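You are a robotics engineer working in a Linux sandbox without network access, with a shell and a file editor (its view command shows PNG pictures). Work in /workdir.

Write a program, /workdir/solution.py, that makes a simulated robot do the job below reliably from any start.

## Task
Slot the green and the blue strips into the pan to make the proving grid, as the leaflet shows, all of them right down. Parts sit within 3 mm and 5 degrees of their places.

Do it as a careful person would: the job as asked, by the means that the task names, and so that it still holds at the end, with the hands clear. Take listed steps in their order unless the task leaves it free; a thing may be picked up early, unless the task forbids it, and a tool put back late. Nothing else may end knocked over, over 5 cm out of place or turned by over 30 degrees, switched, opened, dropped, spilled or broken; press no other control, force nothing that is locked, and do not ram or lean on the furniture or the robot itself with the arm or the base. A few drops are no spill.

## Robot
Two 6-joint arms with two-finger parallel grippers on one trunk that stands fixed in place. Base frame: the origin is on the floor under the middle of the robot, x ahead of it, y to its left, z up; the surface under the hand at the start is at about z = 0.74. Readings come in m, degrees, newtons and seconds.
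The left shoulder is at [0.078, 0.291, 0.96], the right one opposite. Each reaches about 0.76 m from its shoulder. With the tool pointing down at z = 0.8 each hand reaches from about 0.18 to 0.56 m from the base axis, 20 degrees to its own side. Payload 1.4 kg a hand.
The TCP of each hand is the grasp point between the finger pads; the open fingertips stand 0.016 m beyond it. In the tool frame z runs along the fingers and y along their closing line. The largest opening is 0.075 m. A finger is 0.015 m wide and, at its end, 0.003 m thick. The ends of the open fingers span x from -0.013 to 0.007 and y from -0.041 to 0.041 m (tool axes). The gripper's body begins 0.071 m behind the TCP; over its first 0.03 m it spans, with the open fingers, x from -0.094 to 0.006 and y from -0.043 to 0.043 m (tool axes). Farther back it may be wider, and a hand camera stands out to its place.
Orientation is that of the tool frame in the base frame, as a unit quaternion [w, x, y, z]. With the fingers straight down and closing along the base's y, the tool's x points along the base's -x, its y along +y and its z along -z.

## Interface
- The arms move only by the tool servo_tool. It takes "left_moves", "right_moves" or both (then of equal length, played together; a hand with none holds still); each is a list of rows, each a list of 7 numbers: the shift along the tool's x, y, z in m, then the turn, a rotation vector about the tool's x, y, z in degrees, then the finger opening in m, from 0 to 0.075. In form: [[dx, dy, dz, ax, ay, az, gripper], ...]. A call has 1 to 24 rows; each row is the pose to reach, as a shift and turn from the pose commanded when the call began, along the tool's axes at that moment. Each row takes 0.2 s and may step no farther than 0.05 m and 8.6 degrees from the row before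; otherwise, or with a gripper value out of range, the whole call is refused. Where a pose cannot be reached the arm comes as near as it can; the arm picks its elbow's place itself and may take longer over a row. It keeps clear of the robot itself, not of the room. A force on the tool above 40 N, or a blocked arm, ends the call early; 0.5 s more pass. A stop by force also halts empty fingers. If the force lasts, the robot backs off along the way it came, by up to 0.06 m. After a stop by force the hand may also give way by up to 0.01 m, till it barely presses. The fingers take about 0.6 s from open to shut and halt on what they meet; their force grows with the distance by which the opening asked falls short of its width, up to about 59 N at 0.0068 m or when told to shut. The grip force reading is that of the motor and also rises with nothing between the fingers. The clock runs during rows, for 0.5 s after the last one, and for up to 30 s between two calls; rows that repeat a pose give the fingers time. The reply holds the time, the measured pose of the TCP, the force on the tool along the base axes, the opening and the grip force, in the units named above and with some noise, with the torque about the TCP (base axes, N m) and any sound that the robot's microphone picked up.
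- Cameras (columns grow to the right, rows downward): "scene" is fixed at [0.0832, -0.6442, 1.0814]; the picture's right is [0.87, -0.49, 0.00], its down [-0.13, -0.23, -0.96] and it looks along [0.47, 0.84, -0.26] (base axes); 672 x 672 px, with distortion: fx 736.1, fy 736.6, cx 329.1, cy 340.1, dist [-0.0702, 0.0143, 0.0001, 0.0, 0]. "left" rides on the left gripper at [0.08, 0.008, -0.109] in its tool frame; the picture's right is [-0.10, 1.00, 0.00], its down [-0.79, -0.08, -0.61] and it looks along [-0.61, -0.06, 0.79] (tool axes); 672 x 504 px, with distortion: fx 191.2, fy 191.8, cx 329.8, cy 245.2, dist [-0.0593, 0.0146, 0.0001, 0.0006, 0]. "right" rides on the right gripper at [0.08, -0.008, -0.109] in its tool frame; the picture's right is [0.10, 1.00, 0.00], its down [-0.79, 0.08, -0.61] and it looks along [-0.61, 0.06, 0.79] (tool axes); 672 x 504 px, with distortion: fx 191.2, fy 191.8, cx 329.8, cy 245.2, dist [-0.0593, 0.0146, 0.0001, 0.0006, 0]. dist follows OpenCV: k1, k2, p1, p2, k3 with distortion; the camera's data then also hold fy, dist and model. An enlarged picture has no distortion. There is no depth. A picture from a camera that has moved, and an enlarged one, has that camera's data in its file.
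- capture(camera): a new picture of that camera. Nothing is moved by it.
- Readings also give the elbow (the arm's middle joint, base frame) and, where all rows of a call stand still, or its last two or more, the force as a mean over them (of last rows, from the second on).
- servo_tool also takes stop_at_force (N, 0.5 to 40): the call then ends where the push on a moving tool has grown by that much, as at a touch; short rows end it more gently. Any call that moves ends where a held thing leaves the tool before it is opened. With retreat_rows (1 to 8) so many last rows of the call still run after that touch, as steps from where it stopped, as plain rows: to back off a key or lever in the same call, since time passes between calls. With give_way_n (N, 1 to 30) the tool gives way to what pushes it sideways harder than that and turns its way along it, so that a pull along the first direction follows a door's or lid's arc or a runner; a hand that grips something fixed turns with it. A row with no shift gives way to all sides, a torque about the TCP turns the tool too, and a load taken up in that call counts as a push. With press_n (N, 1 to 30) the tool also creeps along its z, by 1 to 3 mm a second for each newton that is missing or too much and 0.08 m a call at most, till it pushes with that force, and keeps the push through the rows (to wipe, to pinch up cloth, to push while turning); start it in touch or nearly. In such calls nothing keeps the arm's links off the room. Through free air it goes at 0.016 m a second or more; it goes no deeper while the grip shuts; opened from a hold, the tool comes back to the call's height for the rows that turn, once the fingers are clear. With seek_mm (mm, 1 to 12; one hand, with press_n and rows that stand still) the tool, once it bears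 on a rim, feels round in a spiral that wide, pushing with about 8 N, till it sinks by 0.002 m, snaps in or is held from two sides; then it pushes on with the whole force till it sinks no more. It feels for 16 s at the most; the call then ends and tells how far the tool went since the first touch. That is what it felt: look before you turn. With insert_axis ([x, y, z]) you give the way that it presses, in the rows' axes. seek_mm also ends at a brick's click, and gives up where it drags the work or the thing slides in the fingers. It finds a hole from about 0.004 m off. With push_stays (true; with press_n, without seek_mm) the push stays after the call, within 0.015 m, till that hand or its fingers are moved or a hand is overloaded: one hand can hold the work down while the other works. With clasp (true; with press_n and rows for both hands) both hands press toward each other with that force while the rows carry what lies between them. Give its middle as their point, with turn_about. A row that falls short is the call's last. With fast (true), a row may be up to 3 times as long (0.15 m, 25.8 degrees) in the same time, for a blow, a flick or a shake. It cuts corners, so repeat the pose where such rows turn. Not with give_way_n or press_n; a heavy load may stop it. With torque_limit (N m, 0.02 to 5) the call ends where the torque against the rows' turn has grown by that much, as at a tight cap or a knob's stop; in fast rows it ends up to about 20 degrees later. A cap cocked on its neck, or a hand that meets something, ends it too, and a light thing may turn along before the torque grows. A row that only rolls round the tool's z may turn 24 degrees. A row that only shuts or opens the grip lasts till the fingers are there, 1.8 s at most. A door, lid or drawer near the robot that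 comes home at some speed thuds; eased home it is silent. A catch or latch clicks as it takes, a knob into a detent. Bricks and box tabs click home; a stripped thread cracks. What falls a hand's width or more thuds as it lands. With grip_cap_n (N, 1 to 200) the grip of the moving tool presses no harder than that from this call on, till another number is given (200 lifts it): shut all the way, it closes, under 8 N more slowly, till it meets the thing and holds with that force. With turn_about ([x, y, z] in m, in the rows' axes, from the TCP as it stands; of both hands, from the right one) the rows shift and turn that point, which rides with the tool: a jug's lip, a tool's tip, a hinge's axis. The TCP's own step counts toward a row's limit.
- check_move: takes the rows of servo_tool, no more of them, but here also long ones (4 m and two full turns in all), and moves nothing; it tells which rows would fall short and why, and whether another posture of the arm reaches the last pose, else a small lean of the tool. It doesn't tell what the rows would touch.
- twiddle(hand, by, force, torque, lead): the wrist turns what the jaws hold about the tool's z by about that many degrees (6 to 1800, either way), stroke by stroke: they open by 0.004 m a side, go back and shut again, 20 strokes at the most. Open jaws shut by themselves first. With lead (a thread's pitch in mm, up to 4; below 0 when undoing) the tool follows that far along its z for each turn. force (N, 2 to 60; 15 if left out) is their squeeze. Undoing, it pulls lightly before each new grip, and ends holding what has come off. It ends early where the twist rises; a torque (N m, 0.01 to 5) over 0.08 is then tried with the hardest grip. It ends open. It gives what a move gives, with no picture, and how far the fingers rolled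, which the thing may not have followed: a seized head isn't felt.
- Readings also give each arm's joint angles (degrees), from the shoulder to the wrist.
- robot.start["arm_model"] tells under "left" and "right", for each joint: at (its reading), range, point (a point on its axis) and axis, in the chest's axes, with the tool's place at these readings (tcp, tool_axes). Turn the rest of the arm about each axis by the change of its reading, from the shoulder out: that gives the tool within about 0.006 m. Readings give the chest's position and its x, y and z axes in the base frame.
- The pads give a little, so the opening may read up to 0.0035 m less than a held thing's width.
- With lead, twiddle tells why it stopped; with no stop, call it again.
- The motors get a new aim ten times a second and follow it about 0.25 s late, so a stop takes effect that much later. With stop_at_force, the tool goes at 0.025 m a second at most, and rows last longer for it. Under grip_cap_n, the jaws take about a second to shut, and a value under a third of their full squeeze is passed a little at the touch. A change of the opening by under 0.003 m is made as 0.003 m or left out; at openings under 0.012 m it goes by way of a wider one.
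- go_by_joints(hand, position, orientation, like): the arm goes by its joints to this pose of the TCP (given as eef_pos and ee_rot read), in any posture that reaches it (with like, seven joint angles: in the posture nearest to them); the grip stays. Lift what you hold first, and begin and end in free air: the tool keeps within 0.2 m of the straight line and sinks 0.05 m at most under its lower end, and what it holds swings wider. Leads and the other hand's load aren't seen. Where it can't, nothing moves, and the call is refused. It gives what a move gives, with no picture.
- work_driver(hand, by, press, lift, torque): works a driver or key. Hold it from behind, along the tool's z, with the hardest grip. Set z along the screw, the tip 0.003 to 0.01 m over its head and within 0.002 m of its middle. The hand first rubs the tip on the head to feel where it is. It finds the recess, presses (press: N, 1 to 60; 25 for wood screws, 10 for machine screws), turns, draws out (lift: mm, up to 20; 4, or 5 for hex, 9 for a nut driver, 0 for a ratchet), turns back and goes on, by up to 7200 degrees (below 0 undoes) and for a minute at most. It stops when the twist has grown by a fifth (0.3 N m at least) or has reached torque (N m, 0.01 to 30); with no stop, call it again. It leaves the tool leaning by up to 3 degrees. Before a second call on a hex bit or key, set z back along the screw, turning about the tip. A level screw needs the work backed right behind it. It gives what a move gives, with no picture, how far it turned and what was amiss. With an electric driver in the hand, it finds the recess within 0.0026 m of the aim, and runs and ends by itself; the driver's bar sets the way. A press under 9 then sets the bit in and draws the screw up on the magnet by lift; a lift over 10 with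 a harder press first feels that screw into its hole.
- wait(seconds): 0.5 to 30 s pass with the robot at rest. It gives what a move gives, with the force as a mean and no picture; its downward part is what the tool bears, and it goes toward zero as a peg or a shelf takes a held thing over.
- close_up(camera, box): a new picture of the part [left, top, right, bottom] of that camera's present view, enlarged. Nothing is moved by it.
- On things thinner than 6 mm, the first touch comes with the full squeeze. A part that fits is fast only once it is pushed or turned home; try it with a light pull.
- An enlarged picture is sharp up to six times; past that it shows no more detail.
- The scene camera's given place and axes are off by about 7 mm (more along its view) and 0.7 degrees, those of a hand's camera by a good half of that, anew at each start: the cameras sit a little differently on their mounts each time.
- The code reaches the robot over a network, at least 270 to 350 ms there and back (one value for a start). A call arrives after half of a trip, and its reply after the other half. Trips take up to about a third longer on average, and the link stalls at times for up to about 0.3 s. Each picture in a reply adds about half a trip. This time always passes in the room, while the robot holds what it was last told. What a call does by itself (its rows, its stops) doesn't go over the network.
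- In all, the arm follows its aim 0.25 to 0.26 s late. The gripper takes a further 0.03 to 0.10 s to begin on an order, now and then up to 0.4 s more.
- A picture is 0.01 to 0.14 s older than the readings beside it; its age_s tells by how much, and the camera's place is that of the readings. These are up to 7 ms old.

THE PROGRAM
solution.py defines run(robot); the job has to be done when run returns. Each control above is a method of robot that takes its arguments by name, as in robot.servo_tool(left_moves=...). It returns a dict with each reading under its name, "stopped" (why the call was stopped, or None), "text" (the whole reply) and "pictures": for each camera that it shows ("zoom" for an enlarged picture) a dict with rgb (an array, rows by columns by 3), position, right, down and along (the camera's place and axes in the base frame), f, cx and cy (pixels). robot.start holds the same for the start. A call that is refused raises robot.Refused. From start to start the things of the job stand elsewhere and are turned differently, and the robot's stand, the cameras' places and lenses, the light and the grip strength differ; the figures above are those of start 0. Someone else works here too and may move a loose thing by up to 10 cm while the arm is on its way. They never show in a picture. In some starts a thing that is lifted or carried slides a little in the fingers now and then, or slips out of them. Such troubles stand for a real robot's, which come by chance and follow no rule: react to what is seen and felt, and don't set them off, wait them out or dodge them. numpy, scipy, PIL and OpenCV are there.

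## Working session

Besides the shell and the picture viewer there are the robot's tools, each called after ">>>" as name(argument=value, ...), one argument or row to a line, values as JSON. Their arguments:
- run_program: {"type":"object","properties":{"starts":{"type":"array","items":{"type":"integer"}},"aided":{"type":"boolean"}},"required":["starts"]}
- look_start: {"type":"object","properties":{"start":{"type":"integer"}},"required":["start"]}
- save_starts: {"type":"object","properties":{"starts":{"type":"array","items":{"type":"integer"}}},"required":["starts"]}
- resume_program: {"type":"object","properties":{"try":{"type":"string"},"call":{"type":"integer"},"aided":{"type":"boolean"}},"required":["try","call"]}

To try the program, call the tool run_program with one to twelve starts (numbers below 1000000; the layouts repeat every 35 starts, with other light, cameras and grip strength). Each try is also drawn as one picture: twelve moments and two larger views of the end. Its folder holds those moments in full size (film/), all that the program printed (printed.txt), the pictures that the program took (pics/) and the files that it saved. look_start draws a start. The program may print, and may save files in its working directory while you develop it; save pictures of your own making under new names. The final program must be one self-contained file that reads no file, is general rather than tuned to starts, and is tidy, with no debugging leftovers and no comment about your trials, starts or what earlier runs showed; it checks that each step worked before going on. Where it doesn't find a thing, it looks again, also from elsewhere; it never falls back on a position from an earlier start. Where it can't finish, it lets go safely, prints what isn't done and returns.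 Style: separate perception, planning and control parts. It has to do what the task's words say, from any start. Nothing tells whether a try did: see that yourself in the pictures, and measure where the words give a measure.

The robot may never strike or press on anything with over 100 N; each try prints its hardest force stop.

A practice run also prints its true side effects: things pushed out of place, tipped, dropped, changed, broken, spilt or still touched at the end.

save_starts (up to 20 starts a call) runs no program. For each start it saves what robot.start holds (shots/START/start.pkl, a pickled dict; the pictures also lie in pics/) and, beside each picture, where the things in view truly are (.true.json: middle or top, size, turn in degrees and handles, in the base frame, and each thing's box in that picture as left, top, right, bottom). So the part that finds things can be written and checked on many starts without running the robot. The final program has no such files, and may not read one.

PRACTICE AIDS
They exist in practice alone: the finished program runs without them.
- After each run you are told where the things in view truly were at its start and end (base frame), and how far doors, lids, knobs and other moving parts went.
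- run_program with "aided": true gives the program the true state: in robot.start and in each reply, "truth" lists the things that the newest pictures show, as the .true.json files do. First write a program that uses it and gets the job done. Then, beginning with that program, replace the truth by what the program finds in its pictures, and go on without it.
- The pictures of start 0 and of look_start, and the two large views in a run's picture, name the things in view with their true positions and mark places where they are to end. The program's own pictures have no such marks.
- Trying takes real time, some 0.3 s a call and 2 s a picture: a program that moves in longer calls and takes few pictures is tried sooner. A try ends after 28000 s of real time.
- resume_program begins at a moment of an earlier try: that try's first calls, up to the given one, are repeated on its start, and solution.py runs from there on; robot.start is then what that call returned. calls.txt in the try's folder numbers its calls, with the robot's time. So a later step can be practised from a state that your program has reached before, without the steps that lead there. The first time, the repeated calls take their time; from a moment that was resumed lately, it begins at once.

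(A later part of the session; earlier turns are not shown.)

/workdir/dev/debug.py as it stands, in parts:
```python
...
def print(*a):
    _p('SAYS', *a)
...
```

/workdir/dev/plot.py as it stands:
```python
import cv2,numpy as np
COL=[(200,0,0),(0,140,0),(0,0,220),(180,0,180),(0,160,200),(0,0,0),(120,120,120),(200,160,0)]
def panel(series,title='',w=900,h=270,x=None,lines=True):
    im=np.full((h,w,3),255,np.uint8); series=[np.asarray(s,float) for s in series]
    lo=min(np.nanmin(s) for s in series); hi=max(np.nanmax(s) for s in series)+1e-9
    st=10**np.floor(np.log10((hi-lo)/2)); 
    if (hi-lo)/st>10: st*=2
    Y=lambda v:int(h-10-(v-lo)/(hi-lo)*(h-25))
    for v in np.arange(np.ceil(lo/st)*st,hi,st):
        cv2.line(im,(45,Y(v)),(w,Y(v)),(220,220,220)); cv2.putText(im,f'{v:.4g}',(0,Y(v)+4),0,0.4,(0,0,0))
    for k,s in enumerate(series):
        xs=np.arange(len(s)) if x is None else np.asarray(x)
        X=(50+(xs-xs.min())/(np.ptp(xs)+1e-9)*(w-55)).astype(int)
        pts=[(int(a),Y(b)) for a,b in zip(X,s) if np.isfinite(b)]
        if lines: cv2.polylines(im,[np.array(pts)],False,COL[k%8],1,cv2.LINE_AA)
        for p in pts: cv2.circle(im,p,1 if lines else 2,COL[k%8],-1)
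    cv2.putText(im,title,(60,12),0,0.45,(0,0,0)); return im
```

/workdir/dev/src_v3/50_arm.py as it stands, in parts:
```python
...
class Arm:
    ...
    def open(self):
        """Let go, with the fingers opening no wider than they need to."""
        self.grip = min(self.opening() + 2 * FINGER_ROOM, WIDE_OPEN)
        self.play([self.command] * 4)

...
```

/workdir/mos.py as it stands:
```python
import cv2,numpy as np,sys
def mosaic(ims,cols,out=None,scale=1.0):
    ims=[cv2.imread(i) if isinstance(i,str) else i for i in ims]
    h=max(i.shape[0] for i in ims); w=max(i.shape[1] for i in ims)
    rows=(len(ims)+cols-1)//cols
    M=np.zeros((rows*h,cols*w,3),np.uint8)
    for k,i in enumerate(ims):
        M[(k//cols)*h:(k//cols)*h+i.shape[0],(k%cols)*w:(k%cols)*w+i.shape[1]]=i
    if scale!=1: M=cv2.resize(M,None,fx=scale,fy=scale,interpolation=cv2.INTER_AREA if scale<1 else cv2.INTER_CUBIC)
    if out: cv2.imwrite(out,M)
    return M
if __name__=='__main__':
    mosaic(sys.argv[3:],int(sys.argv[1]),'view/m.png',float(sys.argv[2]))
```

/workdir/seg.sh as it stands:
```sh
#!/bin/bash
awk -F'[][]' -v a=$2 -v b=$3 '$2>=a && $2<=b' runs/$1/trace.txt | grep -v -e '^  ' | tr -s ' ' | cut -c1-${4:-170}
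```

```bash
cd /workdir && ./seg.sh 030_start135 0 270 200
```

```text
[5] fit View panx1 sup 0.92 sc 0.64 n 741 moved [-0. -1.8 1.3 -1.3 -0.5 -0.7] f=191 0.3s
[5] fit FIND_PAN [399.5 57. 740. ] ypr [171.4 -0. -0. ]
[9] fit View panx1 sup 0.90 sc 0.70 n 1066 moved [-0.1 -4.5 3.7 -1.3 -0.1 -0.2] f=191 0.3s
[9] fit FIND_PAN [405.8 61.3 740. ] ypr [171.4 -0. -0. ]
[13] fit View panx1 sup 0.90 sc 0.66 n 1001 moved [-0.1 -3. 2.7 -0.6 0.4 0.5] f=191 0.3s
[13] fit FIND_PAN [409. 65.3 740. ] ypr [171.4 -0. -0. ]
[18] fit View panx1 sup 0.89 sc 0.66 n 997 moved [ 0. -0.6 0.4 -0.7 0.4 0.5] f=191 0.4s
[18] fit FIND_PAN [392.8 53.4 740. ] ypr [172.5 -0. 0. ]
[22] fit View panx1 sup 0.86 sc 0.60 n 1011 moved [ 0.1 -3.2 2.6 -0.7 0.2 0.2] f=191 0.5s
[22] fit FIND_PAN [396.2 45.7 740. ] ypr [172.6 -0. 0. ]
[26] fit View panx1 sup 0.84 sc 0.60 n 881 moved [ 0.1 -2.4 2.1 -0.2 -0.2 -0.3] f=191 1.1s
[26] fit FIND_PAN [405.7 37.2 740. ] ypr [172.5 -0. 0. ]
[30] fit View panx1 sup 0.84 sc 0.57 n 569 moved [ 0. -1.2 0.8 -0.8 0.4 0.6] f=191 0.9s
[30] fit FIND_PAN [393.4 54.9 740. ] ypr [172.5 -0. 0. ]
[34] fit View panx1 sup 0.81 sc 0.59 n 868 moved [ 0. -3.3 2.9 -0.7 0.5 0.5] f=191 1.2s
[34] fit FIND_PAN [393.5 51. 740. ] ypr [172.7 -0. 0. ]
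[38] fit View panx1 sup 0.83 sc 0.58 n 803 moved [ 0.1 -5.4 5.7 -0.8 0. 0.1] f=191 1.1s
[38] fit FIND_PAN [399.5 42.5 740. ] ypr [172.8 -0. 0. ]
[42] fit View panx1 sup 0.84 sc 0.60 n 989 moved [-0. 0.5 -0.3 -0.5 -0.1 -0.1] f=191 0.4s
[42] fit FIND_PAN [397.2 43.1 740. ] ypr [172.6 -0. 0. ]
[47] fit View panx1 sup 0.86 sc 0.58 n 669 moved [ 0. -0.1 0. -1.5 -0.4 -0.6] f=191 0.3s
[47] fit FIND_PAN [405.9 55.2 740. ] ypr [171.6 -0. -0. ]
[48] fit Strip greenx1 sup 0.58 sc 0.39 n 2122 moved [ 7.2 1.2 -1.5 -0.2 0. -0.6] f=191 0.5s
[48] fit Strip greenx1 sup 0.67 sc 0.39 n 2198 moved [ 7.4 1.1 -1.2 -0.3 -0.3 -0.5] f=191 0.5s
[48] fit Strip greenx1 sup 0.70 sc 0.45 n 3007 moved [ 7.9 0.5 1.1 1. -0.3 -0.1] f=191 0.6s
[48] fit Strip bluex1 sup 0.64 sc 0.41 n 2570 moved [ 4.2 1.5 0. 0. -0.2 0. ] f=191 0.6s
[48] fit Strip bluex1 sup 0.67 sc 0.43 n 2246 moved [ 3.4 1.9 -0. 0.2 -0.1 0.1] f=191 0.6s
[48] fit Strip bluex1 sup 0.70 sc 0.45 n 1945 moved [-1.3 0.8 -0. 0.2 -0.1 0.1] f=191 0.6s
[48] fit Strip bluex1 sup 0.66 sc 0.43 n 1945 moved [-6.2 -0.4 -0.6 0.1 -0.1 -0.6] f=191 0.6s
[48] SURVEY 7 left dq [ 0.3 0.5 -0.8 -1.1 -0. 0.8] right dq [-0.2 2.8 -3.2 -1.2 0.2 0.4]
[48] pan [414.7 53.2 740. ] ypr [172. -0. -0.] 
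[48] green [499.8 279.8 742.5] ypr [179.4 0. -0.2] 
[48] green [499.1 243.4 742.8] ypr [179.5 -0.3 -0.3] 
[48] green [498.1 206.1 745.1] ypr [179.4 -0.3 1. ] 
[48] blue [ 495.3 -112.9 744. ] ypr [179.4 -0.2 0. ] 
[48] blue [ 495.1 -149. 744. ] ypr [179.5 -0.1 0.2] 
[48] blue [ 494.3 -184.9 744. ] ypr [179.5 -0.1 0.2] 
[48] blue [ 494.2 -221.1 743.4] ypr [179.4 -0.1 0.1] 
[48] POST [ 360. -146.8 880. ] ypr [180. 10. 180.]
[52] take left [-5.4 0. 34. ] ypr [180. 10. 180.] tool [492.9 206.6 779.2] ypr [179.4 9.7 180. ]
[56] fit View panx4 sup 0.82 sc 0.55 n 1199 moved [ 1.7 1.2 0.4 -0.2 -0. -0.2] f=242 0.1s
[56] fit Strip greenx1 sup 0.65 sc 0.33 n 189 moved [-0.1 0. -0.4 0. 0.2 -0. ] f=242 0.0s
[56] fit residue left [-1.6 1.4 -0.7 0.2 -0.2 -0.2]
[59] PICKED green [498.1 206.1 745.1] ypr [179.4 -0.3 1. ] opening 0.0031 55.3
[65] fit View panx1 sup 0.87 sc 0.56 n 662 moved [-7.9 -0.1 1. 0. -0.2 -0.1] f=401 0.1s
[65] fit residue right [-1.3 -8.2 1. 0.2 0. 0. ]
[66] fit View panx1 sup 0.92 sc 0.66 n 897 moved [ 1.5 -1.7 0.7 0.2 0.1 0.2] f=281 0.0s
[66] fit residue left [-0.5 3.1 1.2 0.1 0. -0.1]
[66] fit Strip greenx1 sup 0.79 sc 0.43 n 350 moved [-0.1 0.1 -0.8 0.3 -0.3 -0. ] f=401 0.1s
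[66] WATCH green x -2.0 y [2.8 1.8] z [36. 35.5] tool [-4.3 0.1 36.7] ypr [-179.9 9.9 -179.7] F [1.9, 0.1, -1.4]
[69] fit View panx1 sup 0.87 sc 0.56 n 580 moved [ 0.1 -0.2 0.2 -0. -0. -0. ] f=401 0.0s
[69] fit residue right [-1.3 -8.1 1.2 0.2 -0. 0. ]
[70] fit View panx1 sup 0.93 sc 0.67 n 904 moved [-0.2 0.4 -0.1 0.1 0.1 -0. ] f=280 0.0s
[70] fit residue left [-0.7 3.1 1. -0. 0.1 -0.1]
[70] fit Strip greenx1 sup 0.73 sc 0.45 n 367 moved [-0.1 0.1 -0.2 0.1 0. 0. ] f=401 0.2s
[70] WATCH green x -2.5 y [-0. -0.5] z [34.4 23.9] tool [-4.2 0. 36.9] ypr [-179.9 9.9 -179.6] F [1.5, 0.2, -0.1]
[72] fit View panx1 sup 0.90 sc 0.56 n 529 moved [ 0. -0. -0. -0. 0. 0.] f=414 0.0s
[72] fit residue right [-1.3 -8. 1.1 0.2 -0. 0. ]
[73] fit View panx1 sup 0.93 sc 0.66 n 894 moved [-0.7 0.1 -0. -0.1 0. 0.1] f=277 0.0s
[73] fit residue left [-0.8 2.5 0.8 -0.1 0. -0. ]
[73] fit Strip greenx1 sup 0.74 sc 0.47 n 366 moved [-0. 0.1 0. 0.2 -0. -0. ] f=414 0.2s
[73] WATCH green x -1.6 y [0.7 0.3] z [26.7 17.9] tool [-4.2 0.1 36.8] ypr [-179.9 9.9 -179.4] F [-0.4, 0.8, 0.1]
[75] fit View panx1 sup 0.87 sc 0.54 n 547 moved [-0.3 -0. 0. 0. 0. 0. ] f=428 0.0s
[75] fit residue right [-1.3 -8.2 1.2 0.1 -0. 0. ]
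[76] fit View panx1 sup 0.93 sc 0.66 n 864 moved [ 0.3 -0.6 -0.4 0.1 -0.2 -0.1] f=262 0.0s
[76] fit residue left [0.2 2.5 1. 0. 0.2 0. ]
[76] fit Strip greenx1 sup 0.79 sc 0.47 n 360 moved [-0. 0.1 0.1 0.1 0. -0. ] f=428 0.1s
[76] WATCH green x 0.3 y [0.8 0.8] z [12.8 9.6] tool [-4.2 0. 36.7] ypr [-179.9 9.9 -179.4] F [0.7, -0.6, -0.9]
[81] fit View panx1 sup 0.87 sc 0.58 n 696 moved [-0.1 -0.2 0.1 -0. 0. 0. ] f=429 0.0s
[81] fit residue right [-1.2 -8.3 1.4 0.1 -0. 0. ]
[82] fit View panx1 sup 0.91 sc 0.67 n 932 moved [ 0.2 1.9 -0.8 -0.4 0.2 -0.1] f=322 0.0s
[82] fit residue left [-1.7 2.9 -1.3 0. -0.3 -0.2]
[82] fit Strip greenx1 sup 0.74 sc 0.44 n 511 moved [ 1.3 0.5 -0.4 -0.4 -0.1 0.3] f=429 0.2s
[82] WATCH green x -0.5 y [-0.3 -0.2] z [0.2 0.2] tool None F [0.5, 0.4, -0.5]
[82] SEATED green 0
[82] take left [-5.4 0. 34. ] ypr [180. 10. 180.] tool [493.9 243.3 776.8] ypr [179.5 9.7 180. ]
[86] fit View panx3 sup 0.81 sc 0.54 n 816 moved [ 1. 1.9 -0. 0. -0.2 -0.1] f=299 0.1s
[86] fit Strip greenx1 sup 0.67 sc 0.32 n 186 moved [-0.2 0.1 1. 0. 0.6 -0.1] f=299 0.0s
[86] fit residue left [-1.5 0.3 -1.2 0.3 0.1 0.1]
[89] PICKED green [499.1 243.4 742.8] ypr [179.5 -0.3 -0.3] opening 0.0032 55.5
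[95] fit View panx2 sup 0.79 sc 0.51 n 568 moved [ 0.3 0.3 -0.3 0. -0.1 -0.1] f=411 0.2s
[95] fit residue right [-1.3 -8.2 1. 0.2 -0. 0. ]
[96] fit View panx2 sup 0.91 sc 0.65 n 1110 moved [ 2. -2.7 1. -0.1 0.4 0.2] f=255 0.1s
[96] fit residue left [-0.3 3.3 1.3 -0.2 -0.1 -0. ]
[96] fit Strip greenx1 sup 0.78 sc 0.42 n 353 moved [-0.9 0.2 1.8 0.3 -0. -0. ] f=411 0.1s
[96] WATCH green x -2.8 y [4.4 4.8] z [36.7 35.9] tool [-2.7 -0. 33.6] ypr [-179.9 10.3 -179.7] F [-0.8, 0.5, -0.4]
[99] fit View panx2 sup 0.85 sc 0.56 n 585 moved [-0.5 -0.2 0.5 0. 0.1 0.1] f=425 0.1s
[99] fit residue right [-1.4 -8.4 1.5 0. 0. 0. ]
[100] fit View panx2 sup 0.89 sc 0.64 n 1118 moved [ 0.1 0. 0.3 -0. 0. 0.1] f=240 0.1s
[100] fit residue left [-0.5 3.4 1.5 -0.2 -0.1 0. ]
[100] fit Strip greenx1 sup 0.80 sc 0.45 n 350 moved [-0. 0.1 0.1 0.1 0. -0. ] f=425 0.0s
[100] WATCH green x -1.7 y [ 0.3 -0.4] z [33.3 23.8] tool [-2.7 -0. 33.5] ypr [-179.9 10.3 -179.6] F [-1.7, 1.1, -0.6]
[102] fit View panx2 sup 0.86 sc 0.57 n 643 moved [ 0.2 -0.2 -0.1 -0. -0. -0. ] f=429 0.0s
[102] fit residue right [-1.2 -8.2 1.5 0. -0. 0. ]
[103] fit View panx2 sup 0.89 sc 0.64 n 1096 moved [-0.2 0.1 -0.2 -0. -0.1 -0. ] f=221 0.1s
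[103] fit residue left [-0.5 2.9 1.2 -0.1 -0.1 0. ]
[103] fit Strip greenx1 sup 0.79 sc 0.44 n 348 moved [-0.2 0.1 -0.1 0.2 -0.1 -0. ] f=429 0.1s
[103] WATCH green x -2.0 y [0.2 0. ] z [26.4 17.5] tool [-2.5 0. 33.6] ypr [-179.8 10.3 -179.4] F [1.2, -1.1, -0.6]
[105] fit View panx2 sup 0.87 sc 0.59 n 651 moved [ 0. 0. -0.1 -0. -0. -0. ] f=429 0.0s
[105] fit residue right [-1.2 -8.3 1.4 0.1 -0. 0. ]
[106] fit View panx2 sup 0.89 sc 0.64 n 1038 moved [-0.6 -0.6 -0.4 0.1 -0.1 0.1] f=186 0.0s
[106] fit residue left [ 0.5 2.2 1.4 -0.1 0. 0.2]
[106] fit Strip greenx1 sup 0.82 sc 0.47 n 343 moved [0.1 0. 0. 0. 0. 0. ] f=429 0.0s
[106] WATCH green x 0.2 y [0.3 0.7] z [13.8 9.3] tool [-2.7 -0. 33.6] ypr [-179.8 10.3 -179.4] F [-0.5, 0.1, -0.7]
[111] fit View panx2 sup 0.85 sc 0.56 n 829 moved [-0.1 -0.1 0.1 -0. 0. 0. ] f=429 0.1s
[111] fit residue right [-1.2 -8.4 1.5 0. -0. 0. ]
[112] fit View panx2 sup 0.90 sc 0.66 n 1134 moved [ 0.1 0.3 0.6 0. 0.3 -0.1] f=321 0.1s
[112] fit residue left [-0.2 3. 1.7 -0.3 0. -0.1]
[112] fit Strip greenx1 sup 0.76 sc 0.43 n 507 moved [ 0.7 0.1 0.3 -0. -0.1 0.1] f=429 0.2s
[112] WATCH green x 0.1 y [-0.1 -0.1] z [0.3 0.1] tool None F [0.2, -0.1, -0.7]
[112] SEATED green 1
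[112] take left [-5.4 0. 34. ] ypr [180. 10. 180.] tool [494.4 279.8 776.5] ypr [179.4 10. 180. ]
[116] fit View panx2 sup 0.82 sc 0.50 n 464 moved [ 0.8 2.6 -1.2 -0.2 -0.1 0. ] f=309 0.0s
[116] fit Strip greenx1 sup 0.74 sc 0.39 n 190 moved [-0.1 0.1 -0.3 0. 0.1 -0. ] f=309 0.0s
[116] fit residue left [-1.7 0.5 -2.7 0.1 -0.2 0.1]
[119] PICKED green [499.8 279.8 742.5] ypr [179.4 0. -0.2] opening 0.0032 54.6
[125] fit View panx3 sup 0.84 sc 0.55 n 724 moved [-0. 0.2 0.1 0. 0. -0. ] f=411 0.1s
[125] fit residue right [-1.3 -8.3 1.5 0. -0. 0. ]
[126] fit View panx3 sup 0.89 sc 0.65 n 1347 moved [ 0.2 -0.4 0.4 0. -0.1 0.2] f=249 0.1s
[126] fit residue left [-0. 3.1 2.4 -0.3 0.1 0.1]
[126] fit Strip greenx1 sup 0.81 sc 0.42 n 342 moved [-1.5 0.3 3.5 0.5 0.1 -0.1] f=411 0.1s
[126] WATCH green x -0.2 y [0.2 0.6] z [43.3 43.1] tool [-4. 0. 32.4] ypr [-179.8 10.5 -179.5] F [0.0, -1.6, 0.2]
[129] fit View panx3 sup 0.85 sc 0.56 n 677 moved [ 0. -0.2 0.1 -0. 0. 0. ] f=429 0.1s
[129] fit residue right [-1.2 -8.3 1.6 0. -0. 0. ]
[130] fit View panx3 sup 0.90 sc 0.64 n 1305 moved [-0.3 -0.2 -0.6 -0.2 -0. 0.1] f=244 0.1s
[130] fit residue left [ 0.2 2.7 1.8 -0.3 -0.1 0.2]
[130] fit Strip greenx1 sup 0.83 sc 0.46 n 339 moved [ 0. 0.1 -0.1 -0. 0. 0. ] f=429 0.0s
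[130] WATCH green x -1.9 y [0.8 2.1] z [34.2 23.8] tool [-4. -0. 32.6] ypr [-179.9 10.5 -179.5] F [-2.0, 0.6, 0.1]
[132] fit View panx3 sup 0.84 sc 0.56 n 701 moved [ 0. -0.1 0.1 -0. 0. 0. ] f=429 0.1s
[132] fit residue right [-1.2 -8.3 1.7 0. -0. 0. ]
[133] fit View panx3 sup 0.90 sc 0.66 n 1297 moved [ 0.9 0.5 0.6 0.1 0.1 -0.2] f=245 0.1s
[133] fit residue left [-0.5 3.9 2.1 -0.4 0. -0. ]
[133] fit Strip greenx1 sup 0.84 sc 0.46 n 338 moved [-0.1 -0. -0. 0. -0. -0. ] f=429 0.0s
[133] WATCH green x -1.5 y [0.6 2.3] z [32.9 22. ] tool [-3.9 -0. 32.6] ypr [-179.9 10.5 -179.4] F [-0.3, 0.2, -0.3]
[135] fit View panx3 sup 0.84 sc 0.57 n 698 moved [ 0. 0. -0.1 -0. -0. -0. ] f=429 0.1s
[135] fit residue right [-1.2 -8.3 1.6 0. -0. 0. ]
[136] fit View panx3 sup 0.89 sc 0.65 n 1294 moved [-0.6 0.1 0.1 0.1 0.1 0.1] f=245 0.1s
[136] fit residue left [-0.4 3.4 2.3 -0.5 0.1 0. ]
[136] fit Strip greenx1 sup 0.79 sc 0.44 n 341 moved [-0.1 -0. 0.1 -0. -0. -0. ] f=429 0.1s
[136] WATCH green x -1.8 y [-0.3 0.4] z [33. 23.4] tool [-3.9 0. 32.5] ypr [-179.8 10.5 -179.4] F [0.8, -0.6, 0.4]
[138] fit View panx3 sup 0.84 sc 0.56 n 716 moved [ 0. -0. -0.1 -0. -0. 0. ] f=429 0.1s
[138] fit residue right [-1.2 -8.3 1.6 0. -0.1 0. ]
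[139] fit View panx3 sup 0.90 sc 0.65 n 1264 moved [ 0.2 -0.1 -0.7 -0.1 -0.2 -0.1] f=238 0.1s
[139] fit residue left [-0. 3.2 1.6 -0.2 0. 0. ]
[139] fit Strip greenx1 sup 0.85 sc 0.46 n 338 moved [ 0.2 0.1 -0. 0. 0. 0. ] f=429 0.0s
[139] WATCH green x -2.6 y [1.2 0.8] z [25.5 15.7] tool [-4.1 -0.1 32.5] ypr [-179.9 10.5 -179.4] F [-0.5, 0.1, 0.2]
[141] fit View panx3 sup 0.81 sc 0.54 n 743 moved [ 0.1 0.2 -0.1 0. -0. -0. ] f=429 0.2s
[141] fit residue right [-1.2 -8.2 1.5 0. -0. 0. ]
[142] fit View panx3 sup 0.89 sc 0.64 n 1217 moved [ 0.9 -0.3 0.7 0.2 0. -0.1] f=228 0.1s
[142] fit residue left [ 0.1 4.2 2.6 -0.2 0.2 -0. ]
[142] fit Strip greenx1 sup 0.84 sc 0.44 n 328 moved [-0. 0. 0. 0. 0. 0.] f=429 0.0s
[142] WATCH green x 0.3 y [0.6 0.6] z [12.9 9.3] tool [-4.1 -0.1 32.5] ypr [-179.9 10.5 -179.4] F [1.2, -1.0, -0.3]
[147] fit View panx3 sup 0.81 sc 0.53 n 864 moved [-0.1 0.2 0.1 0. 0. -0. ] f=429 0.2s
[147] fit residue right [-1.3 -8.3 1.4 0.1 -0. 0. ]
[148] fit View panx3 sup 0.91 sc 0.67 n 1383 moved [-0.9 0.5 -0.1 -0.3 0.1 0. ] f=287 0.1s
[148] fit residue left [-0.6 3.4 1.9 -0.3 -0. -0.1]
[148] fit Strip greenx1 sup 0.75 sc 0.45 n 508 moved [ 0.4 -0.8 0.8 0.3 -0.2 -0.1] f=429 0.1s
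[148] WATCH green x 0.2 y [-0.1 -0.3] z [0.3 0.1] tool None F [-2.3, 0.9, -1.2]
[148] SEATED green 2
[148] POST [310. 253.2 880. ] ypr [180. 25. 180.]
[152] take right [-22.7 0. 34. ] ypr [180. 25. 180.] tool [ 472.8 -112.6 778.1] ypr [179.4 24.8 180. ]
[156] fit View panx5 sup 0.75 sc 0.49 n 1176 moved [-9. 6.2 -0.1 0.2 0. -0.3] f=216 0.3s
[156] fit Strip bluex1 sup 0.59 sc 0.30 n 169 moved [ 0.1 -0. -0.1 -0. 0.2 0.1] f=216 0.0s
[156] fit residue right [-5.3 -8.5 -3.5 0.2 0.2 -0.2]
[159] PICKED blue [ 495.3 -112.9 744. ] ypr [179.4 -0.2 0. ] opening 0.0031 54.8
[165] fit View panx4 sup 0.91 sc 0.62 n 1437 moved [ 1.7 -0.6 1. -0.2 -0.4 -0.3] f=441 0.1s
[165] fit residue left [-0.6 0.7 0.9 0.5 -0.2 0. ]
[166] fit View panx4 sup 0.81 sc 0.54 n 1394 moved [ 5.8 9.1 2.4 -0.2 0. 0.2] f=313 0.3s
[166] fit residue right [-8.4 6.6 -3.8 -0.1 -0.1 0.1]
[166] fit Strip bluex1 sup 0.75 sc 0.43 n 295 moved [-2.8 0.1 -4.3 -0.1 3.8 0.2] f=441 0.1s
[166] WATCH blue x 2.3 y [6.4 6.6] z [65.7 53.4] tool [-24.9 -0.1 35. ] ypr [179.8 28.2 179.9] F [1.3, 0.7, -0.5]
[169] fit View panx4 sup 0.90 sc 0.62 n 1347 moved [ 0. 0. 0.1 0. -0. -0. ] f=443 0.1s
[169] fit residue left [-0.7 0.7 1. 0.5 -0.1 0. ]
[170] fit View panx4 sup 0.83 sc 0.53 n 1261 moved [-0. 0.8 0. 0.1 0.1 0. ] f=305 0.2s
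[170] fit residue right [-8.9 6.9 -4.2 -0.2 -0.1 0.1]
[170] fit Strip bluex1 sup 0.71 sc 0.40 n 300 moved [-0.3 -0.3 -0.1 0. 0.2 -0.2] f=443 0.2s
[170] WATCH blue x -3.7 y [-0.3 -0.1] z [53.7 42.5] tool [-24.8 0.1 35. ] ypr [180. 28.4 179.9] F [0.1, 0.0, -0.2]
[172] fit View panx4 sup 0.89 sc 0.60 n 1210 moved [-0.2 -0.3 0.2 -0. 0. -0. ] f=442 0.1s
[172] fit residue left [-0.6 0.6 1.2 0.5 -0.2 -0. ]
[173] fit View panx4 sup 0.76 sc 0.47 n 1099 moved [ 0.1 0.5 0.1 -0. 0.1 -0.1] f=287 0.4s
[173] fit residue right [-9.4 7.2 -4.5 -0.2 -0.1 -0. ]
[173] fit Strip bluex1 sup 0.79 sc 0.39 n 251 moved [-0. -0.1 -0. -0.1 0.1 -0.1] f=442 0.1s
[173] WATCH blue x -7.3 y [0.8 0.4] z [31.9 18.7] tool [-24.8 0.1 35.1] ypr [180. 28.4 179.8] F [-1.8, -1.5, 0.6]
[175] fit View panx4 sup 0.89 sc 0.61 n 1193 moved [-0.5 0.3 -0.5 -0. 0.1 0.1] f=442 0.1s
[175] fit residue left [-0.5 0.3 0.6 0.4 -0.2 -0. ]
[176] fit View panx4 sup 0.74 sc 0.45 n 1084 moved [-0.5 -0.5 -0.5 -0.1 -0.1 0.1] f=274 0.4s
[176] fit residue right [-8.8 6.5 -4.6 -0.2 -0.2 0.1]
[176] fit Strip bluex1 sup 0.74 sc 0.37 n 233 moved [-0. -0.1 0.1 -0.1 -0.2 0. ] f=442 0.1s
[176] WATCH blue x -4.1 y [-0.5 -0.2] z [27. 18.] tool [-24.6 0.1 35.1] ypr [179.9 28.2 179.7] F [1.2, 0.6, 1.2]
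[178] fit View panx4 sup 0.83 sc 0.56 n 1189 moved [ 0. -0.8 0.6 -0. -0. -0.1] f=442 0.2s
[178] fit residue left [-0.4 0.2 1.6 0.5 -0.2 -0.1]
[179] fit View panx4 sup 0.68 sc 0.41 n 1056 moved [-0.3 1. -0.4 0.2 0.1 0. ] f=270 1.9s
[179] fit residue right [-8.9 6.5 -5.2 -0.3 0.1 -0. ]
[179] fit Strip bluex1 sup 0.78 sc 0.38 n 227 moved [ 0. -0. -0.5 -0. 0.2 -0. ] f=442 0.1s
[179] WATCH blue x 0.3 y [-0.6 -0.1] z [20.2 14.5] tool [-24.7 0.1 35.4] ypr [179.9 28.4 179.6] F [1.9, 1.3, 3.1]
[182] fit View panx4 sup 0.89 sc 0.60 n 1317 moved [ 0.4 0.7 -0.3 0.1 -0. 0. ] f=441 0.1s
[182] fit residue left [-0.6 0.5 1. 0.5 -0.2 -0. ]
[183] fit View panx4 sup 0.79 sc 0.51 n 1247 moved [ 0.6 -1.2 0.9 -0.1 -0.1 -0. ] f=309 0.3s
[183] fit residue right [-8.7 6.8 -4. -0.2 -0.1 0.1]
[183] fit Strip bluex1 sup 0.74 sc 0.41 n 301 moved [-0.3 -0.1 0.5 0.1 0.2 -0.1] f=441 0.1s
[183] WATCH blue x -5.0 y [1.1 1.4] z [51.5 39.9] tool [-24.5 0.3 34.9] ypr [-180. 28.6 179.7] F [-1.0, -0.3, -0.3]
[185] fit View panx4 sup 0.88 sc 0.60 n 1320 moved [-0. 0.1 0. 0. 0. 0. ] f=443 0.1s
[185] fit residue left [-0.7 0.5 1. 0.5 -0.2 -0. ]
[186] fit View panx4 sup 0.79 sc 0.51 n 1247 moved [ 0.1 -0. -0.2 0. -0. 0.1] f=303 0.3s
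[186] fit residue right [-8.5 6.7 -4.1 -0.2 -0.1 0.1]
[186] fit Strip bluex1 sup 0.73 sc 0.41 n 299 moved [-0. -0.1 0. -0. -0. -0.1] f=443 0.2s
[186] WATCH blue x -4.9 y [1.5 1.3] z [51.8 41.1] tool [-24.5 0.3 34.9] ypr [-179.9 28.6 179.7] F [-0.5, -0.4, -0.8]
[188] fit View panx4 sup 0.88 sc 0.61 n 1378 moved [ 0. 0. 0.1 0. -0. -0. ] f=443 0.1s
[188] fit residue left [-0.7 0.5 1. 0.5 -0.2 -0. ]
[189] fit View panx4 sup 0.80 sc 0.53 n 1270 moved [-0.7 -0.4 -0.5 0. -0.1 -0. ] f=304 0.3s
[189] fit residue right [-7.9 5.7 -4.3 -0.1 -0. 0.2]
[189] fit Strip bluex1 sup 0.72 sc 0.42 n 300 moved [-0. -0. -0. 0. 0. -0.] f=443 0.2s
[189] WATCH blue x -3.1 y [-1.9 -1.6] z [54.8 45.1] tool [-24.4 0.4 34.9] ypr [-179.9 28.6 179.7] F [2.3, 0.6, -1.0]
[191] fit View panx4 sup 0.90 sc 0.61 n 1233 moved [-0. -0. -0.1 -0. 0. 0. ] f=442 0.1s
[191] fit residue left [-0.6 0.6 0.9 0.5 -0.2 -0. ]
[192] fit View panx4 sup 0.77 sc 0.48 n 1122 moved [ 0.3 0.9 0.2 0. 0.1 -0. ] f=286 0.4s
[192] fit residue right [-8.7 6.2 -4.7 -0.1 -0. 0.1]
[192] fit Strip bluex1 sup 0.78 sc 0.41 n 265 moved [ 0. 0. -0. 0.1 0. -0. ] f=442 0.1s
[192] WATCH blue x -6.0 y [ 0.7 -0.2] z [34.7 23.2] tool [-24.5 0.4 34.9] ypr [-179.9 28.6 179.8] F [-1.3, -1.2, 0.2]
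[194] fit View panx4 sup 0.88 sc 0.59 n 1198 moved [ 0.1 -0.1 0.1 -0. -0. -0. ] f=442 0.1s
[194] fit residue left [-0.7 0.6 1. 0.5 -0.2 -0. ]
[195] fit View panx4 sup 0.75 sc 0.45 n 1084 moved [ 0.1 0.2 0.4 -0.2 0.2 -0.1] f=275 0.4s
[195] fit residue right [-9.3 6.9 -4.7 -0.2 -0.2 -0.1]
[195] fit Strip bluex1 sup 0.74 sc 0.37 n 231 moved [ 0.1 0.1 0. -0.1 -0. 0.1] f=442 0.1s
[195] WATCH blue x -4.3 y [0.6 0.1] z [27.3 17.6] tool [-24.5 0.3 34.9] ypr [-179.9 28.6 179.7] F [-2.8, -0.6, 1.2]
[197] fit View panx4 sup 0.85 sc 0.58 n 1188 moved [-0.5 -1. 0.4 -0.1 0. -0. ] f=442 0.1s
[197] fit residue left [-0.3 0.2 1.8 0.5 -0.3 -0.1]
[198] fit View panx4 sup 0.71 sc 0.41 n 1056 moved [-0.4 0.5 -0.5 0.2 0. 0. ] f=270 0.6s
[198] fit residue right [-9. 6.5 -5. -0.3 0.1 -0.1]
[198] fit Strip bluex1 sup 0.81 sc 0.39 n 221 moved [ 0.1 0.1 -0.8 -0.2 0.3 0.1] f=442 0.0s
[198] WATCH blue x 0.4 y [-0.2 -0.1] z [20.3 14. ] tool [-24.8 0.2 35.6] ypr [179.9 28.8 179.5] F [0.0, -0.5, 2.2]
[202] fit View panx4 sup 0.90 sc 0.62 n 1409 moved [ 0.5 1.2 -0.5 0.1 -0.1 0.1] f=441 0.1s
[202] fit residue left [-0.7 0.6 0.9 0.5 -0.2 0. ]
[203] fit View panx4 sup 0.76 sc 0.48 n 1255 moved [ 1.5 -0.6 0.8 -0.1 -0.3 0.1] f=277 0.4s
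[203] fit residue right [-9.1 7.4 -4.3 -0.1 -0.1 0.2]
[203] fit Strip bluex1 sup 0.72 sc 0.42 n 301 moved [-0.5 -0.1 0.8 0.2 0.1 -0.1] f=441 0.2s
[203] WATCH blue x 5.2 y [-0. -0.7] z [46.2 56.6] tool [-24.4 0.3 34.8] ypr [-179.9 28.9 179.7] F [1.2, 1.3, 1.2]
[205] fit View panx4 sup 0.90 sc 0.62 n 1384 moved [-0. 0. 0. 0. 0. -0.] f=443 0.1s
[205] fit residue left [-0.7 0.6 0.9 0.5 -0.2 0. ]
[206] fit View panx4 sup 0.78 sc 0.48 n 1218 moved [-0.4 0.1 -0.3 0. 0.1 0. ] f=275 0.4s
[206] fit residue right [-9. 7.2 -4.5 -0.3 -0. 0.2]
[206] fit Strip bluex1 sup 0.70 sc 0.41 n 299 moved [-0. -0.1 -0. 0.1 0. -0.1] f=443 0.2s
[206] WATCH blue x 3.7 y [-0.2 -0.2] z [44. 53.9] tool [-24.4 0.5 34.8] ypr [-179.8 28.9 179.8] F [0.9, 0.4, 0.6]
[208] fit View panx4 sup 0.89 sc 0.61 n 1218 moved [-0.2 -0.2 0.1 -0. 0. -0. ] f=442 0.1s
[208] fit residue left [-0.6 0.4 1.1 0.5 -0.2 -0. ]
[209] fit View panx4 sup 0.75 sc 0.44 n 1011 moved [-0.1 0.1 0. -0.2 0. -0.1] f=269 0.4s
[209] fit residue right [-9.4 7.2 -4.8 -0.3 -0.2 0.1]
[209] fit Strip bluex1 sup 0.73 sc 0.37 n 259 moved [ 0. -0. -0.4 -0.1 0.1 -0. ] f=442 0.1s
[209] WATCH blue x -0.3 y [ 0.9 -0.1] z [22.9 30.9] tool [-24.4 0.4 35.2] ypr [-179.8 29. 179.7] F [0.0, 0.9, -0.4]
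[211] fit View panx4 sup 0.86 sc 0.58 n 1199 moved [-0.4 -0.6 0.2 -0.1 0. -0. ] f=442 0.1s
[211] fit residue left [-0.5 0.1 1.4 0.5 -0.3 -0. ]
[212] fit View panx4 sup 0.72 sc 0.42 n 989 moved [-0.1 0.3 0.3 -0.2 0.1 -0.1] f=268 0.5s
[212] fit residue right [-10.2 7.4 -5. -0.3 -0.4 -0.1]
[212] fit Strip bluex1 sup 0.73 sc 0.37 n 242 moved [-0.1 -0. -0.3 -0.2 0. 0. ] f=442 0.1s
[212] WATCH blue x 1.4 y [-0.5 -0.1] z [17.5 26.9] tool [-24.4 0.3 35.5] ypr [-180. 29.1 179.5] F [0.3, 0.4, 1.1]
[214] fit View panx4 sup 0.84 sc 0.57 n 1180 moved [-0.2 -0.3 0. -0. 0. -0. ] f=441 0.1s
[214] fit residue left [-0.4 0. 1.6 0.5 -0.3 -0.1]
[215] fit View panx4 sup 0.69 sc 0.40 n 990 moved [ 0. 0.3 0.5 -0.1 0. 0.1] f=270 1.8s
[215] fit residue right [-11. 7.6 -5. -0.4 -0.5 0. ]
[215] fit Strip bluex1 sup 0.74 sc 0.38 n 237 moved [ 0. -0.1 -0.1 -0.2 -0.1 0.1] f=441 0.1s
[215] WATCH blue x 0.7 y [-0.8 -0.4] z [18.2 23.7] tool [-24.4 0.3 35.6] ypr [179.9 29. 179.2] F [0.3, 1.3, 1.9]
[218] fit View panx4 sup 0.89 sc 0.61 n 1346 moved [ 0.8 1. -0.4 0.2 -0.1 0. ] f=441 0.1s
[218] fit residue left [-0.7 0.7 0.9 0.5 -0.2 -0. ]
[219] fit View panx4 sup 0.76 sc 0.47 n 1187 moved [ 0.7 -0.2 -0.7 0.5 -0.3 -0.1] f=271 0.4s
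[219] fit residue right [-9.4 7.5 -4.6 -0.1 -0. 0.1]
[219] fit Strip bluex1 sup 0.68 sc 0.40 n 300 moved [ 0. -0.1 0.5 0.2 0. -0.1] f=441 0.2s
[219] WATCH blue x 2.1 y [1.9 0.4] z [41.1 50.1] tool [-24.4 0.5 35.1] ypr [-179.9 29. 179.5] F [-2.2, -2.6, 0.0]
[221] fit View panx4 sup 0.90 sc 0.61 n 1368 moved [-0. 0. 0. -0. 0. 0.] f=443 0.1s
[221] fit residue left [-0.7 0.6 0.9 0.5 -0.2 -0. ]
[222] fit View panx4 sup 0.78 sc 0.49 n 1198 moved [ 0. 0.2 0.4 -0. 0.1 -0. ] f=274 0.4s
[222] fit residue right [-9.8 7.7 -4.5 -0.1 -0. 0. ]
[222] fit Strip bluex1 sup 0.71 sc 0.41 n 298 moved [-0. 0. -0. 0.1 0. -0. ] f=443 0.2s
[222] WATCH blue x 2.9 y [0.5 0.4] z [42.4 52.2] tool [-24.4 0.5 35.1] ypr [-179.8 29. 179.6] F [-0.3, 0.2, -0.8]
[224] fit View panx4 sup 0.89 sc 0.61 n 1232 moved [ 0.4 0. 0.2 0. -0.1 -0. ] f=442 0.1s
[224] fit residue left [-0.8 0.8 1.1 0.5 -0.1 -0. ]
[225] fit View panx4 sup 0.74 sc 0.46 n 1053 moved [-0.4 -0.1 -0.1 -0.1 0.1 0. ] f=270 0.4s
[225] fit residue right [-10. 7.6 -4.7 -0.2 -0.2 -0. ]
[225] fit Strip bluex1 sup 0.74 sc 0.39 n 264 moved [ 0. 0. -0.1 -0. 0.1 0. ] f=442 0.1s
[225] WATCH blue x -0.5 y [ 0.5 -0.2] z [25.1 33. ] tool [-24.5 0.5 35.1] ypr [-179.8 29.1 179.6] F [0.0, 0.3, -0.9]
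[227] fit View panx4 sup 0.84 sc 0.56 n 1198 moved [-0.8 -0.8 0.3 -0.1 0.1 0. ] f=442 0.1s
[227] fit residue left [-0.5 0.3 1.6 0.5 -0.3 -0.1]
[228] fit View panx4 sup 0.69 sc 0.41 n 993 moved [-1.1 0.1 -0.7 -0.2 0.1 0.1] f=267 1.8s
[228] fit residue right [-10.1 6.7 -5.7 -0.4 -0.3 -0. ]
[228] fit Strip bluex1 sup 0.75 sc 0.37 n 238 moved [-0.1 0. -0.7 -0.3 0. 0.1] f=442 0.1s
[228] WATCH blue x 0.8 y [-0.5 -0.3] z [17.6 27.2] tool [-24.4 0.4 35.8] ypr [179.9 29.1 179.2] F [-2.8, -2.0, 0.5]
[230] fit View panx4 sup 0.86 sc 0.57 n 1179 moved [-0.1 -0.3 0. -0. 0. -0. ] f=441 0.1s
[230] fit residue left [-0.4 0.2 1.7 0.5 -0.3 -0.1]
[231] fit View panx4 sup 0.70 sc 0.41 n 986 moved [ 0.3 0.2 1.1 -0.2 0.1 0. ] f=271 0.6s
[231] fit residue right [-11.2 7.3 -5.2 -0.5 -0.6 -0. ]
[231] fit Strip bluex1 sup 0.77 sc 0.38 n 235 moved [ 0.1 -0. 0.1 -0.1 -0.1 0. ] f=441 0.1s
[231] WATCH blue x 0.7 y [-0.8 -0.6] z [18.2 23.5] tool [-24.5 0.3 35.7] ypr [179.8 29. 179.1] F [-1.7, 0.4, 1.3]
[235] fit View panx4 sup 0.89 sc 0.61 n 1377 moved [ 0.9 1.1 -0.4 0.2 -0. 0. ] f=441 0.1s
[235] fit residue left [-0.7 1. 0.9 0.5 -0.1 -0.1]
[236] fit View panx4 sup 0.81 sc 0.52 n 1258 moved [ 0.3 -1.3 -0.6 0.4 -0.3 -0.1] f=304 0.3s
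[236] fit residue right [-9.1 6.6 -4.3 -0.1 -0.2 0. ]
[236] fit Strip bluex1 sup 0.71 sc 0.41 n 303 moved [ 0.3 0.1 0.4 0.4 0.2 -0.1] f=441 0.2s
[236] WATCH blue x -4.5 y [ 0.2 -0.9] z [54.6 44.3] tool [-24.9 0.4 35.3] ypr [-179.9 29.2 179.5] F [-2.9, -0.7, -0.1]
[238] fit View panx4 sup 0.90 sc 0.60 n 1322 moved [-0. -0. 0. -0. 0. -0.] f=443 0.1s
[238] fit residue left [-0.7 1. 0.9 0.5 -0.1 -0.1]
[239] fit View panx4 sup 0.81 sc 0.51 n 1248 moved [ 0.2 -0.4 -0.5 0.1 -0.1 0.1] f=301 0.3s
[239] fit residue right [-8.4 6.5 -4.4 -0.1 -0.1 0.2]
[239] fit Strip bluex1 sup 0.71 sc 0.40 n 301 moved [-0.1 -0.1 0.1 0.1 -0. -0.1] f=443 0.2s
[239] WATCH blue x -4.2 y [1.2 0.8] z [51.5 41.1] tool [-24.8 0.5 35.2] ypr [-179.8 29.2 179.7] F [0.2, 0.2, -0.4]
[241] fit View panx4 sup 0.90 sc 0.61 n 1229 moved [ 0. 0.1 0. 0. -0. 0. ] f=442 0.1s
[241] fit residue left [-0.8 1. 0.9 0.5 -0.1 -0.1]
[242] fit View panx4 sup 0.79 sc 0.48 n 1126 moved [-0.7 0.2 -0.1 0. 0.1 0.1] f=285 0.3s
[242] fit residue right [-8.5 6. -4.6 -0.2 -0.1 0.2]
[242] fit Strip bluex1 sup 0.79 sc 0.41 n 262 moved [-0.1 0.1 -0. 0. 0. 0. ] f=442 0.1s
[242] WATCH blue x -5.5 y [0.5 0.1] z [35.3 23.2] tool [-24.8 0.4 35.2] ypr [-179.8 29.2 179.7] F [-0.5, 0.0, 0.3]
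[244] fit View panx4 sup 0.89 sc 0.61 n 1197 moved [-0.9 0.3 -0.7 -0. 0.2 0.1] f=442 0.1s
[244] fit residue left [-0.6 0.5 0.1 0.3 -0.2 -0. ]
[245] fit View panx4 sup 0.75 sc 0.45 n 1087 moved [-0. 0.1 0.1 -0.1 0.1 -0.1] f=274 0.4s
[245] fit residue right [-8.8 6.2 -4.6 -0.2 -0.2 0.1]
[245] fit Strip bluex1 sup 0.75 sc 0.38 n 234 moved [ 0.1 0.1 0.2 0. -0.3 0. ] f=442 0.1s
[245] WATCH blue x -4.1 y [ 0.2 -0.3] z [27.8 17.5] tool [-24.7 0.4 35.1] ypr [-179.8 29. 179.7] F [0.6, 1.4, 0.2]
[247] fit View panx4 sup 0.87 sc 0.57 n 1187 moved [ 0.1 -1.4 1.1 -0.1 -0.1 -0.1] f=442 0.1s
[247] fit residue left [-0.4 0.4 1.7 0.5 -0.3 -0.1]
[248] fit View panx4 sup 0.70 sc 0.42 n 1049 moved [ 0.2 0.7 -0.1 0.2 0.1 -0. ] f=271 0.6s
[248] fit residue right [-8.9 6.6 -4.8 -0.2 0. 0. ]
[248] fit Strip bluex1 sup 0.78 sc 0.37 n 227 moved [-0.3 0.1 -1. -0.2 0.6 0.2] f=442 0.1s
[248] WATCH blue x 0.2 y [-0.6 -0.4] z [20.5 12.9] tool [-24.8 0.2 35.8] ypr [180. 29.6 179.5] F [1.2, 0.3, 2.6]
[252] fit View panx4 sup 0.90 sc 0.62 n 1386 moved [ 0.3 1. -0.5 0.1 -0. 0. ] f=441 0.1s
[252] fit residue left [-0.7 0.6 0.8 0.5 -0.2 -0. ]
[253] fit View panx4 sup 0.77 sc 0.47 n 1237 moved [ 1.1 0.6 1.3 -0.1 -0. -0. ] f=275 0.4s
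[253] fit residue right [-10.2 7.8 -4.2 -0.2 -0.1 0. ]
[253] fit Strip bluex1 sup 0.69 sc 0.41 n 301 moved [-0.5 -0.2 0.8 0.1 -0. -0.1] f=441 0.2s
[253] WATCH blue x 3.7 y [1.4 2.1] z [45.7 55.3] tool [-24.4 0.4 35. ] ypr [-179.9 29.6 179.6] F [-0.2, -0.8, -1.2]
[255] fit View panx4 sup 0.89 sc 0.61 n 1383 moved [-0.1 0. -0. -0. 0. 0. ] f=443 0.1s
[255] fit residue left [-0.7 0.6 0.8 0.5 -0.2 -0. ]
[256] fit View panx4 sup 0.78 sc 0.48 n 1200 moved [ 0. -0.3 -0. 0. 0.1 0.1] f=273 0.4s
[256] fit residue right [-9.9 8. -4. -0.3 -0. 0. ]
[256] fit Strip bluex1 sup 0.69 sc 0.41 n 300 moved [-0. -0.1 -0. 0.1 0.1 -0.1] f=443 0.2s
[256] WATCH blue x 3.0 y [0.8 0.5] z [43.7 53.1] tool [-24.4 0.5 35. ] ypr [-179.7 29.7 179.7] F [1.2, 1.0, -0.7]
[258] fit View panx4 sup 0.89 sc 0.61 n 1213 moved [ 0.3 -0. 0.1 0. -0. -0. ] f=442 0.1s
[258] fit residue left [-0.8 0.8 0.9 0.5 -0.1 -0. ]
[259] fit View panx4 sup 0.73 sc 0.44 n 1002 moved [-0.7 -0.4 -1.1 -0.3 -0.1 -0.1] f=267 0.4s
[259] fit residue right [-9.4 7. -5. -0.2 -0.3 0.1]
[259] fit Strip bluex1 sup 0.76 sc 0.38 n 256 moved [ 0.1 -0.1 -0.2 -0.1 0.2 -0. ] f=442 0.1s
[259] WATCH blue x -0.5 y [ 0.7 -0.5] z [22.5 30.3] tool [-24.5 0.5 35.1] ypr [-179.8 29.9 179.6] F [0.4, 0.0, -1.4]
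[261] fit View panx4 sup 0.87 sc 0.57 n 1200 moved [-0.8 -0.8 0.2 -0.1 0.1 -0. ] f=442 0.1s
[261] fit residue left [-0.4 0.2 1.4 0.5 -0.3 -0.1]
[262] fit View panx4 sup 0.69 sc 0.41 n 986 moved [-0.4 0.8 0.1 -0.1 0.1 0. ] f=267 1.7s
[262] fit residue right [-10.3 6.8 -5.5 -0.3 -0.4 0. ]
[262] fit Strip bluex1 sup 0.74 sc 0.37 n 243 moved [-0.2 0.1 -0.7 -0.3 -0. 0.1] f=442 0.1s
[262] WATCH blue x 1.7 y [-0.5 -0.8] z [17.2 27.2] tool [-24.3 0.3 35.8] ypr [180. 29.9 179.3] F [0.7, 0.2, 0.7]
[264] fit View panx4 sup 0.86 sc 0.58 n 1197 moved [-0.1 -0. -0. 0. 0. -0. ] f=441 0.1s
[264] fit residue left [-0.4 0.2 1.4 0.4 -0.3 -0.1]
[265] fit View panx4 sup 0.69 sc 0.40 n 976 moved [ 0.6 0.4 1.3 -0.1 0.2 -0.1] f=271 1.8s
[265] fit residue right [-11.5 7.9 -4.9 -0.4 -0.4 -0.2]
[265] fit Strip bluex1 sup 0.81 sc 0.40 n 234 moved [ 0.3 0. 0.1 -0.1 -0.1 0.1] f=441 0.0s
[265] WATCH blue x 0.2 y [-0.9 -1.1] z [19.1 24.2] tool [-24.6 0.3 35.8] ypr [179.8 29.8 179.2] F [-0.6, 1.4, 0.6]
[266] SAYS Looking again: the blue strip does not go in
```

```bash
cd /workdir && cat dev/calls.py; cat dev/fits.py; python3 - <<'EOF'
import pickle
L=pickle.load(open('runs/030_start135/log.pkl','rb'))
for n in (190,191,192,193,194):
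    print(n, L[n][0], [k for k in L[n][2] if k=='truth'])
t=[l for l in L[190:200] if l[2].get('truth')][0][2]['truth']
for x in t[:6]: print(x)
EOF
```

```text
import pickle,sys,numpy as np
L=pickle.load(open(f'/workdir/runs/{sys.argv[1]}/log.pkl','rb'))
for i in range(int(sys.argv[2]),min(len(L),int(sys.argv[3])+1)):
    n,kw,r=L[i]
    if n!='servo_tool': print(i,n,kw); continue
    k=[k for k in kw if k.endswith('_moves')][0]; h=k.split('_')[0]
    print(i,h,len(kw[k]),np.round(np.array(kw[k][-1])*[1e3,1e3,1e3,1,1,1,1e3],1).tolist(),'t',r['time_s'],'pos',r[h+'_eef_pos'],'F',r[h+'_wrist_force'],'M',r[h+'_moment'],'op',r[h+'_opening'],r[h+'_finger_force'],r['stopped'] or '', r.get('heard',''))
    if len(sys.argv)>4 and r['stopped']: print(r['text'])
import sys,pickle,cv2
sys.path.insert(0,'/workdir')
from mos import mosaic
I=pickle.load(open(f'/workdir/runs/{sys.argv[1]}/fits.pkl','rb'))
sel=[]
for a in sys.argv[3:]:
    n,_,k=a.partition(':'); sel+=[cv2.imdecode(i[2],1) for i in I if i[0]==int(n) and k in i[1]][-(2 if k else 9):]
mosaic(sel,min(len(sel),3 if len(sel) in (3,5,6,9) else 4 if len(sel)>4 else 2),'/workdir/view/a.png',float(sys.argv[2]))
190 servo_tool ['truth']
191 close_up ['truth']
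192 close_up ['truth']
193 servo_tool ['truth']
194 close_up ['truth']
{'name': 'slotted pan', 'centre': [0.408, 0.055, 0.754], 'size': [0.234, 0.192, 0.028], 'yaw': 173.0, 'tilt': 0, 'foot_top_z': [0.74, 0.768]}
{'name': 'long green strip', 'centre': [0.413, 0.097, 0.767], 'size': [0.225, 0.004, 0.04], 'yaw': -7.0, 'tilt': 0, 'foot_top_z': [0.747, 0.787]}
{'name': 'long green strip', 'centre': [0.407, 0.056, 0.767], 'size': [0.225, 0.004, 0.04], 'yaw': -7.0, 'tilt': 0, 'foot_top_z': [0.747, 0.787]}
{'name': 'long green strip', 'centre': [0.402, 0.014, 0.767], 'size': [0.225, 0.004, 0.04], 'yaw': -8.0, 'tilt': 0, 'foot_top_z': [0.747, 0.787]}
{'name': 'short blue strip', 'centre': [0.469, 0.043, 0.796], 'size': [0.183, 0.004, 0.04], 'yaw': 82.0, 'tilt': 3, 'foot_top_z': [0.77, 0.821]}
{'name': 'short blue strip', 'centre': [0.49, -0.146, 0.764], 'size': [0.183, 0.004, 0.04], 'yaw': 0.0, 'tilt': 0, 'foot_top_z': [0.744, 0.784]}
```

```bash
cd /workdir && cat dev/lib.py | head -40; ls runs/030_start135/pics | grep png | head -30 | tr '\n' ' '; python3 dev/fits.py 030_start135 1 178 179:pan 214 215:pan
```

```text
import glob,sys,pickle,time,json
sys.path.insert(0,'/workdir'); sys.path.insert(0,'/workdir/dev')
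for f in sorted(glob.glob('/workdir/src/*.py')): exec(compile(open(f).read(),f,'exec'),globals())
from mos import mosaic
from plot import panel
np.set_printoptions(precision=2,suppress=True,linewidth=200)
U=np.r_[[MM]*3,[DEG]*3]
def draw(view,fit=None,k=1,bodies=(),text=''):
    im=np.ascontiguousarray(view.rgb[...,::-1]).astype(np.uint8); im[view.hidden>0]=im[view.hidden>0]//2+np.array([50,0,50],np.uint8)
    im=cv2.resize(im,None,fx=k,fy=k,interpolation=cv2.INTER_CUBIC)
    ms=[m for m in fit.matches if m.view is view] if fit else [EdgeMatch(view,b,bodies,3) for b in bodies]
    for m in ms:
        if not len(m.points): continue
        for p,h in zip(view.project(apply(m.body.pose,m.points)),m.hits()):
            cv2.circle(im,tuple(np.rint((p+0.5)*k-0.5).astype(int)),0 if k<2 else 1,(0,255,255) if h else (0,0,255),-1)
    cv2.putText(im,text,(5,18),0,0.55,(255,255,255),2); cv2.putText(im,text,(5,18),0,0.55,(0,0,0),1)
    return im
def true_bodies(things):
    out=[]
    for t in things:
        for k in SHAPES:
            if k in t['name'].split(): out.append(Body(k,shift(t['centre'][0],t['centre'][1],t['foot_top_z'][0])@turn(z=t['yaw']*DEG)))
    return out
def load_stock(run):
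    out=pickle.load(open(f'/workdir/runs/{run}/stock.pkl','rb'))
    for st in out:
        vs=[]
        for d in st['views']:
            P=d['pose']
            v=View(dict(right=P[:3,0],down=P[:3,1],along=P[:3,2],position=P[:3,3],f=d['focal'][0],fy=d['focal'][1],cx=d['centre'][0]+.5,cy=d['centre'][1]+.5,dist=d['distortion'],rgb=cv2.imdecode(d['rgb'],1)))
            v.hidden=cv2.imdecode(d['hidden'],0); vs.append(v)
        st['views']=vs
    return out
000_left.png 000_right.png 000_scene.png 006_left.png 008_zoom.png 012_left.png 013_zoom.png 017_left.png 019_zoom.png 024_right.png 026_zoom.png 030_right.png 031_zoom.png 035_right.png 037_zoom.png 041_right.png 043_zoom.png 047_right.png 049_zoom.png 053_right.png 055_zoom.png 059_right.png 060_zoom.png 065_left.png 078_zoom.png 089_zoom.png 090_zoom.png 093_zoom.png 094_zoom.png 097_zoom.png 
```

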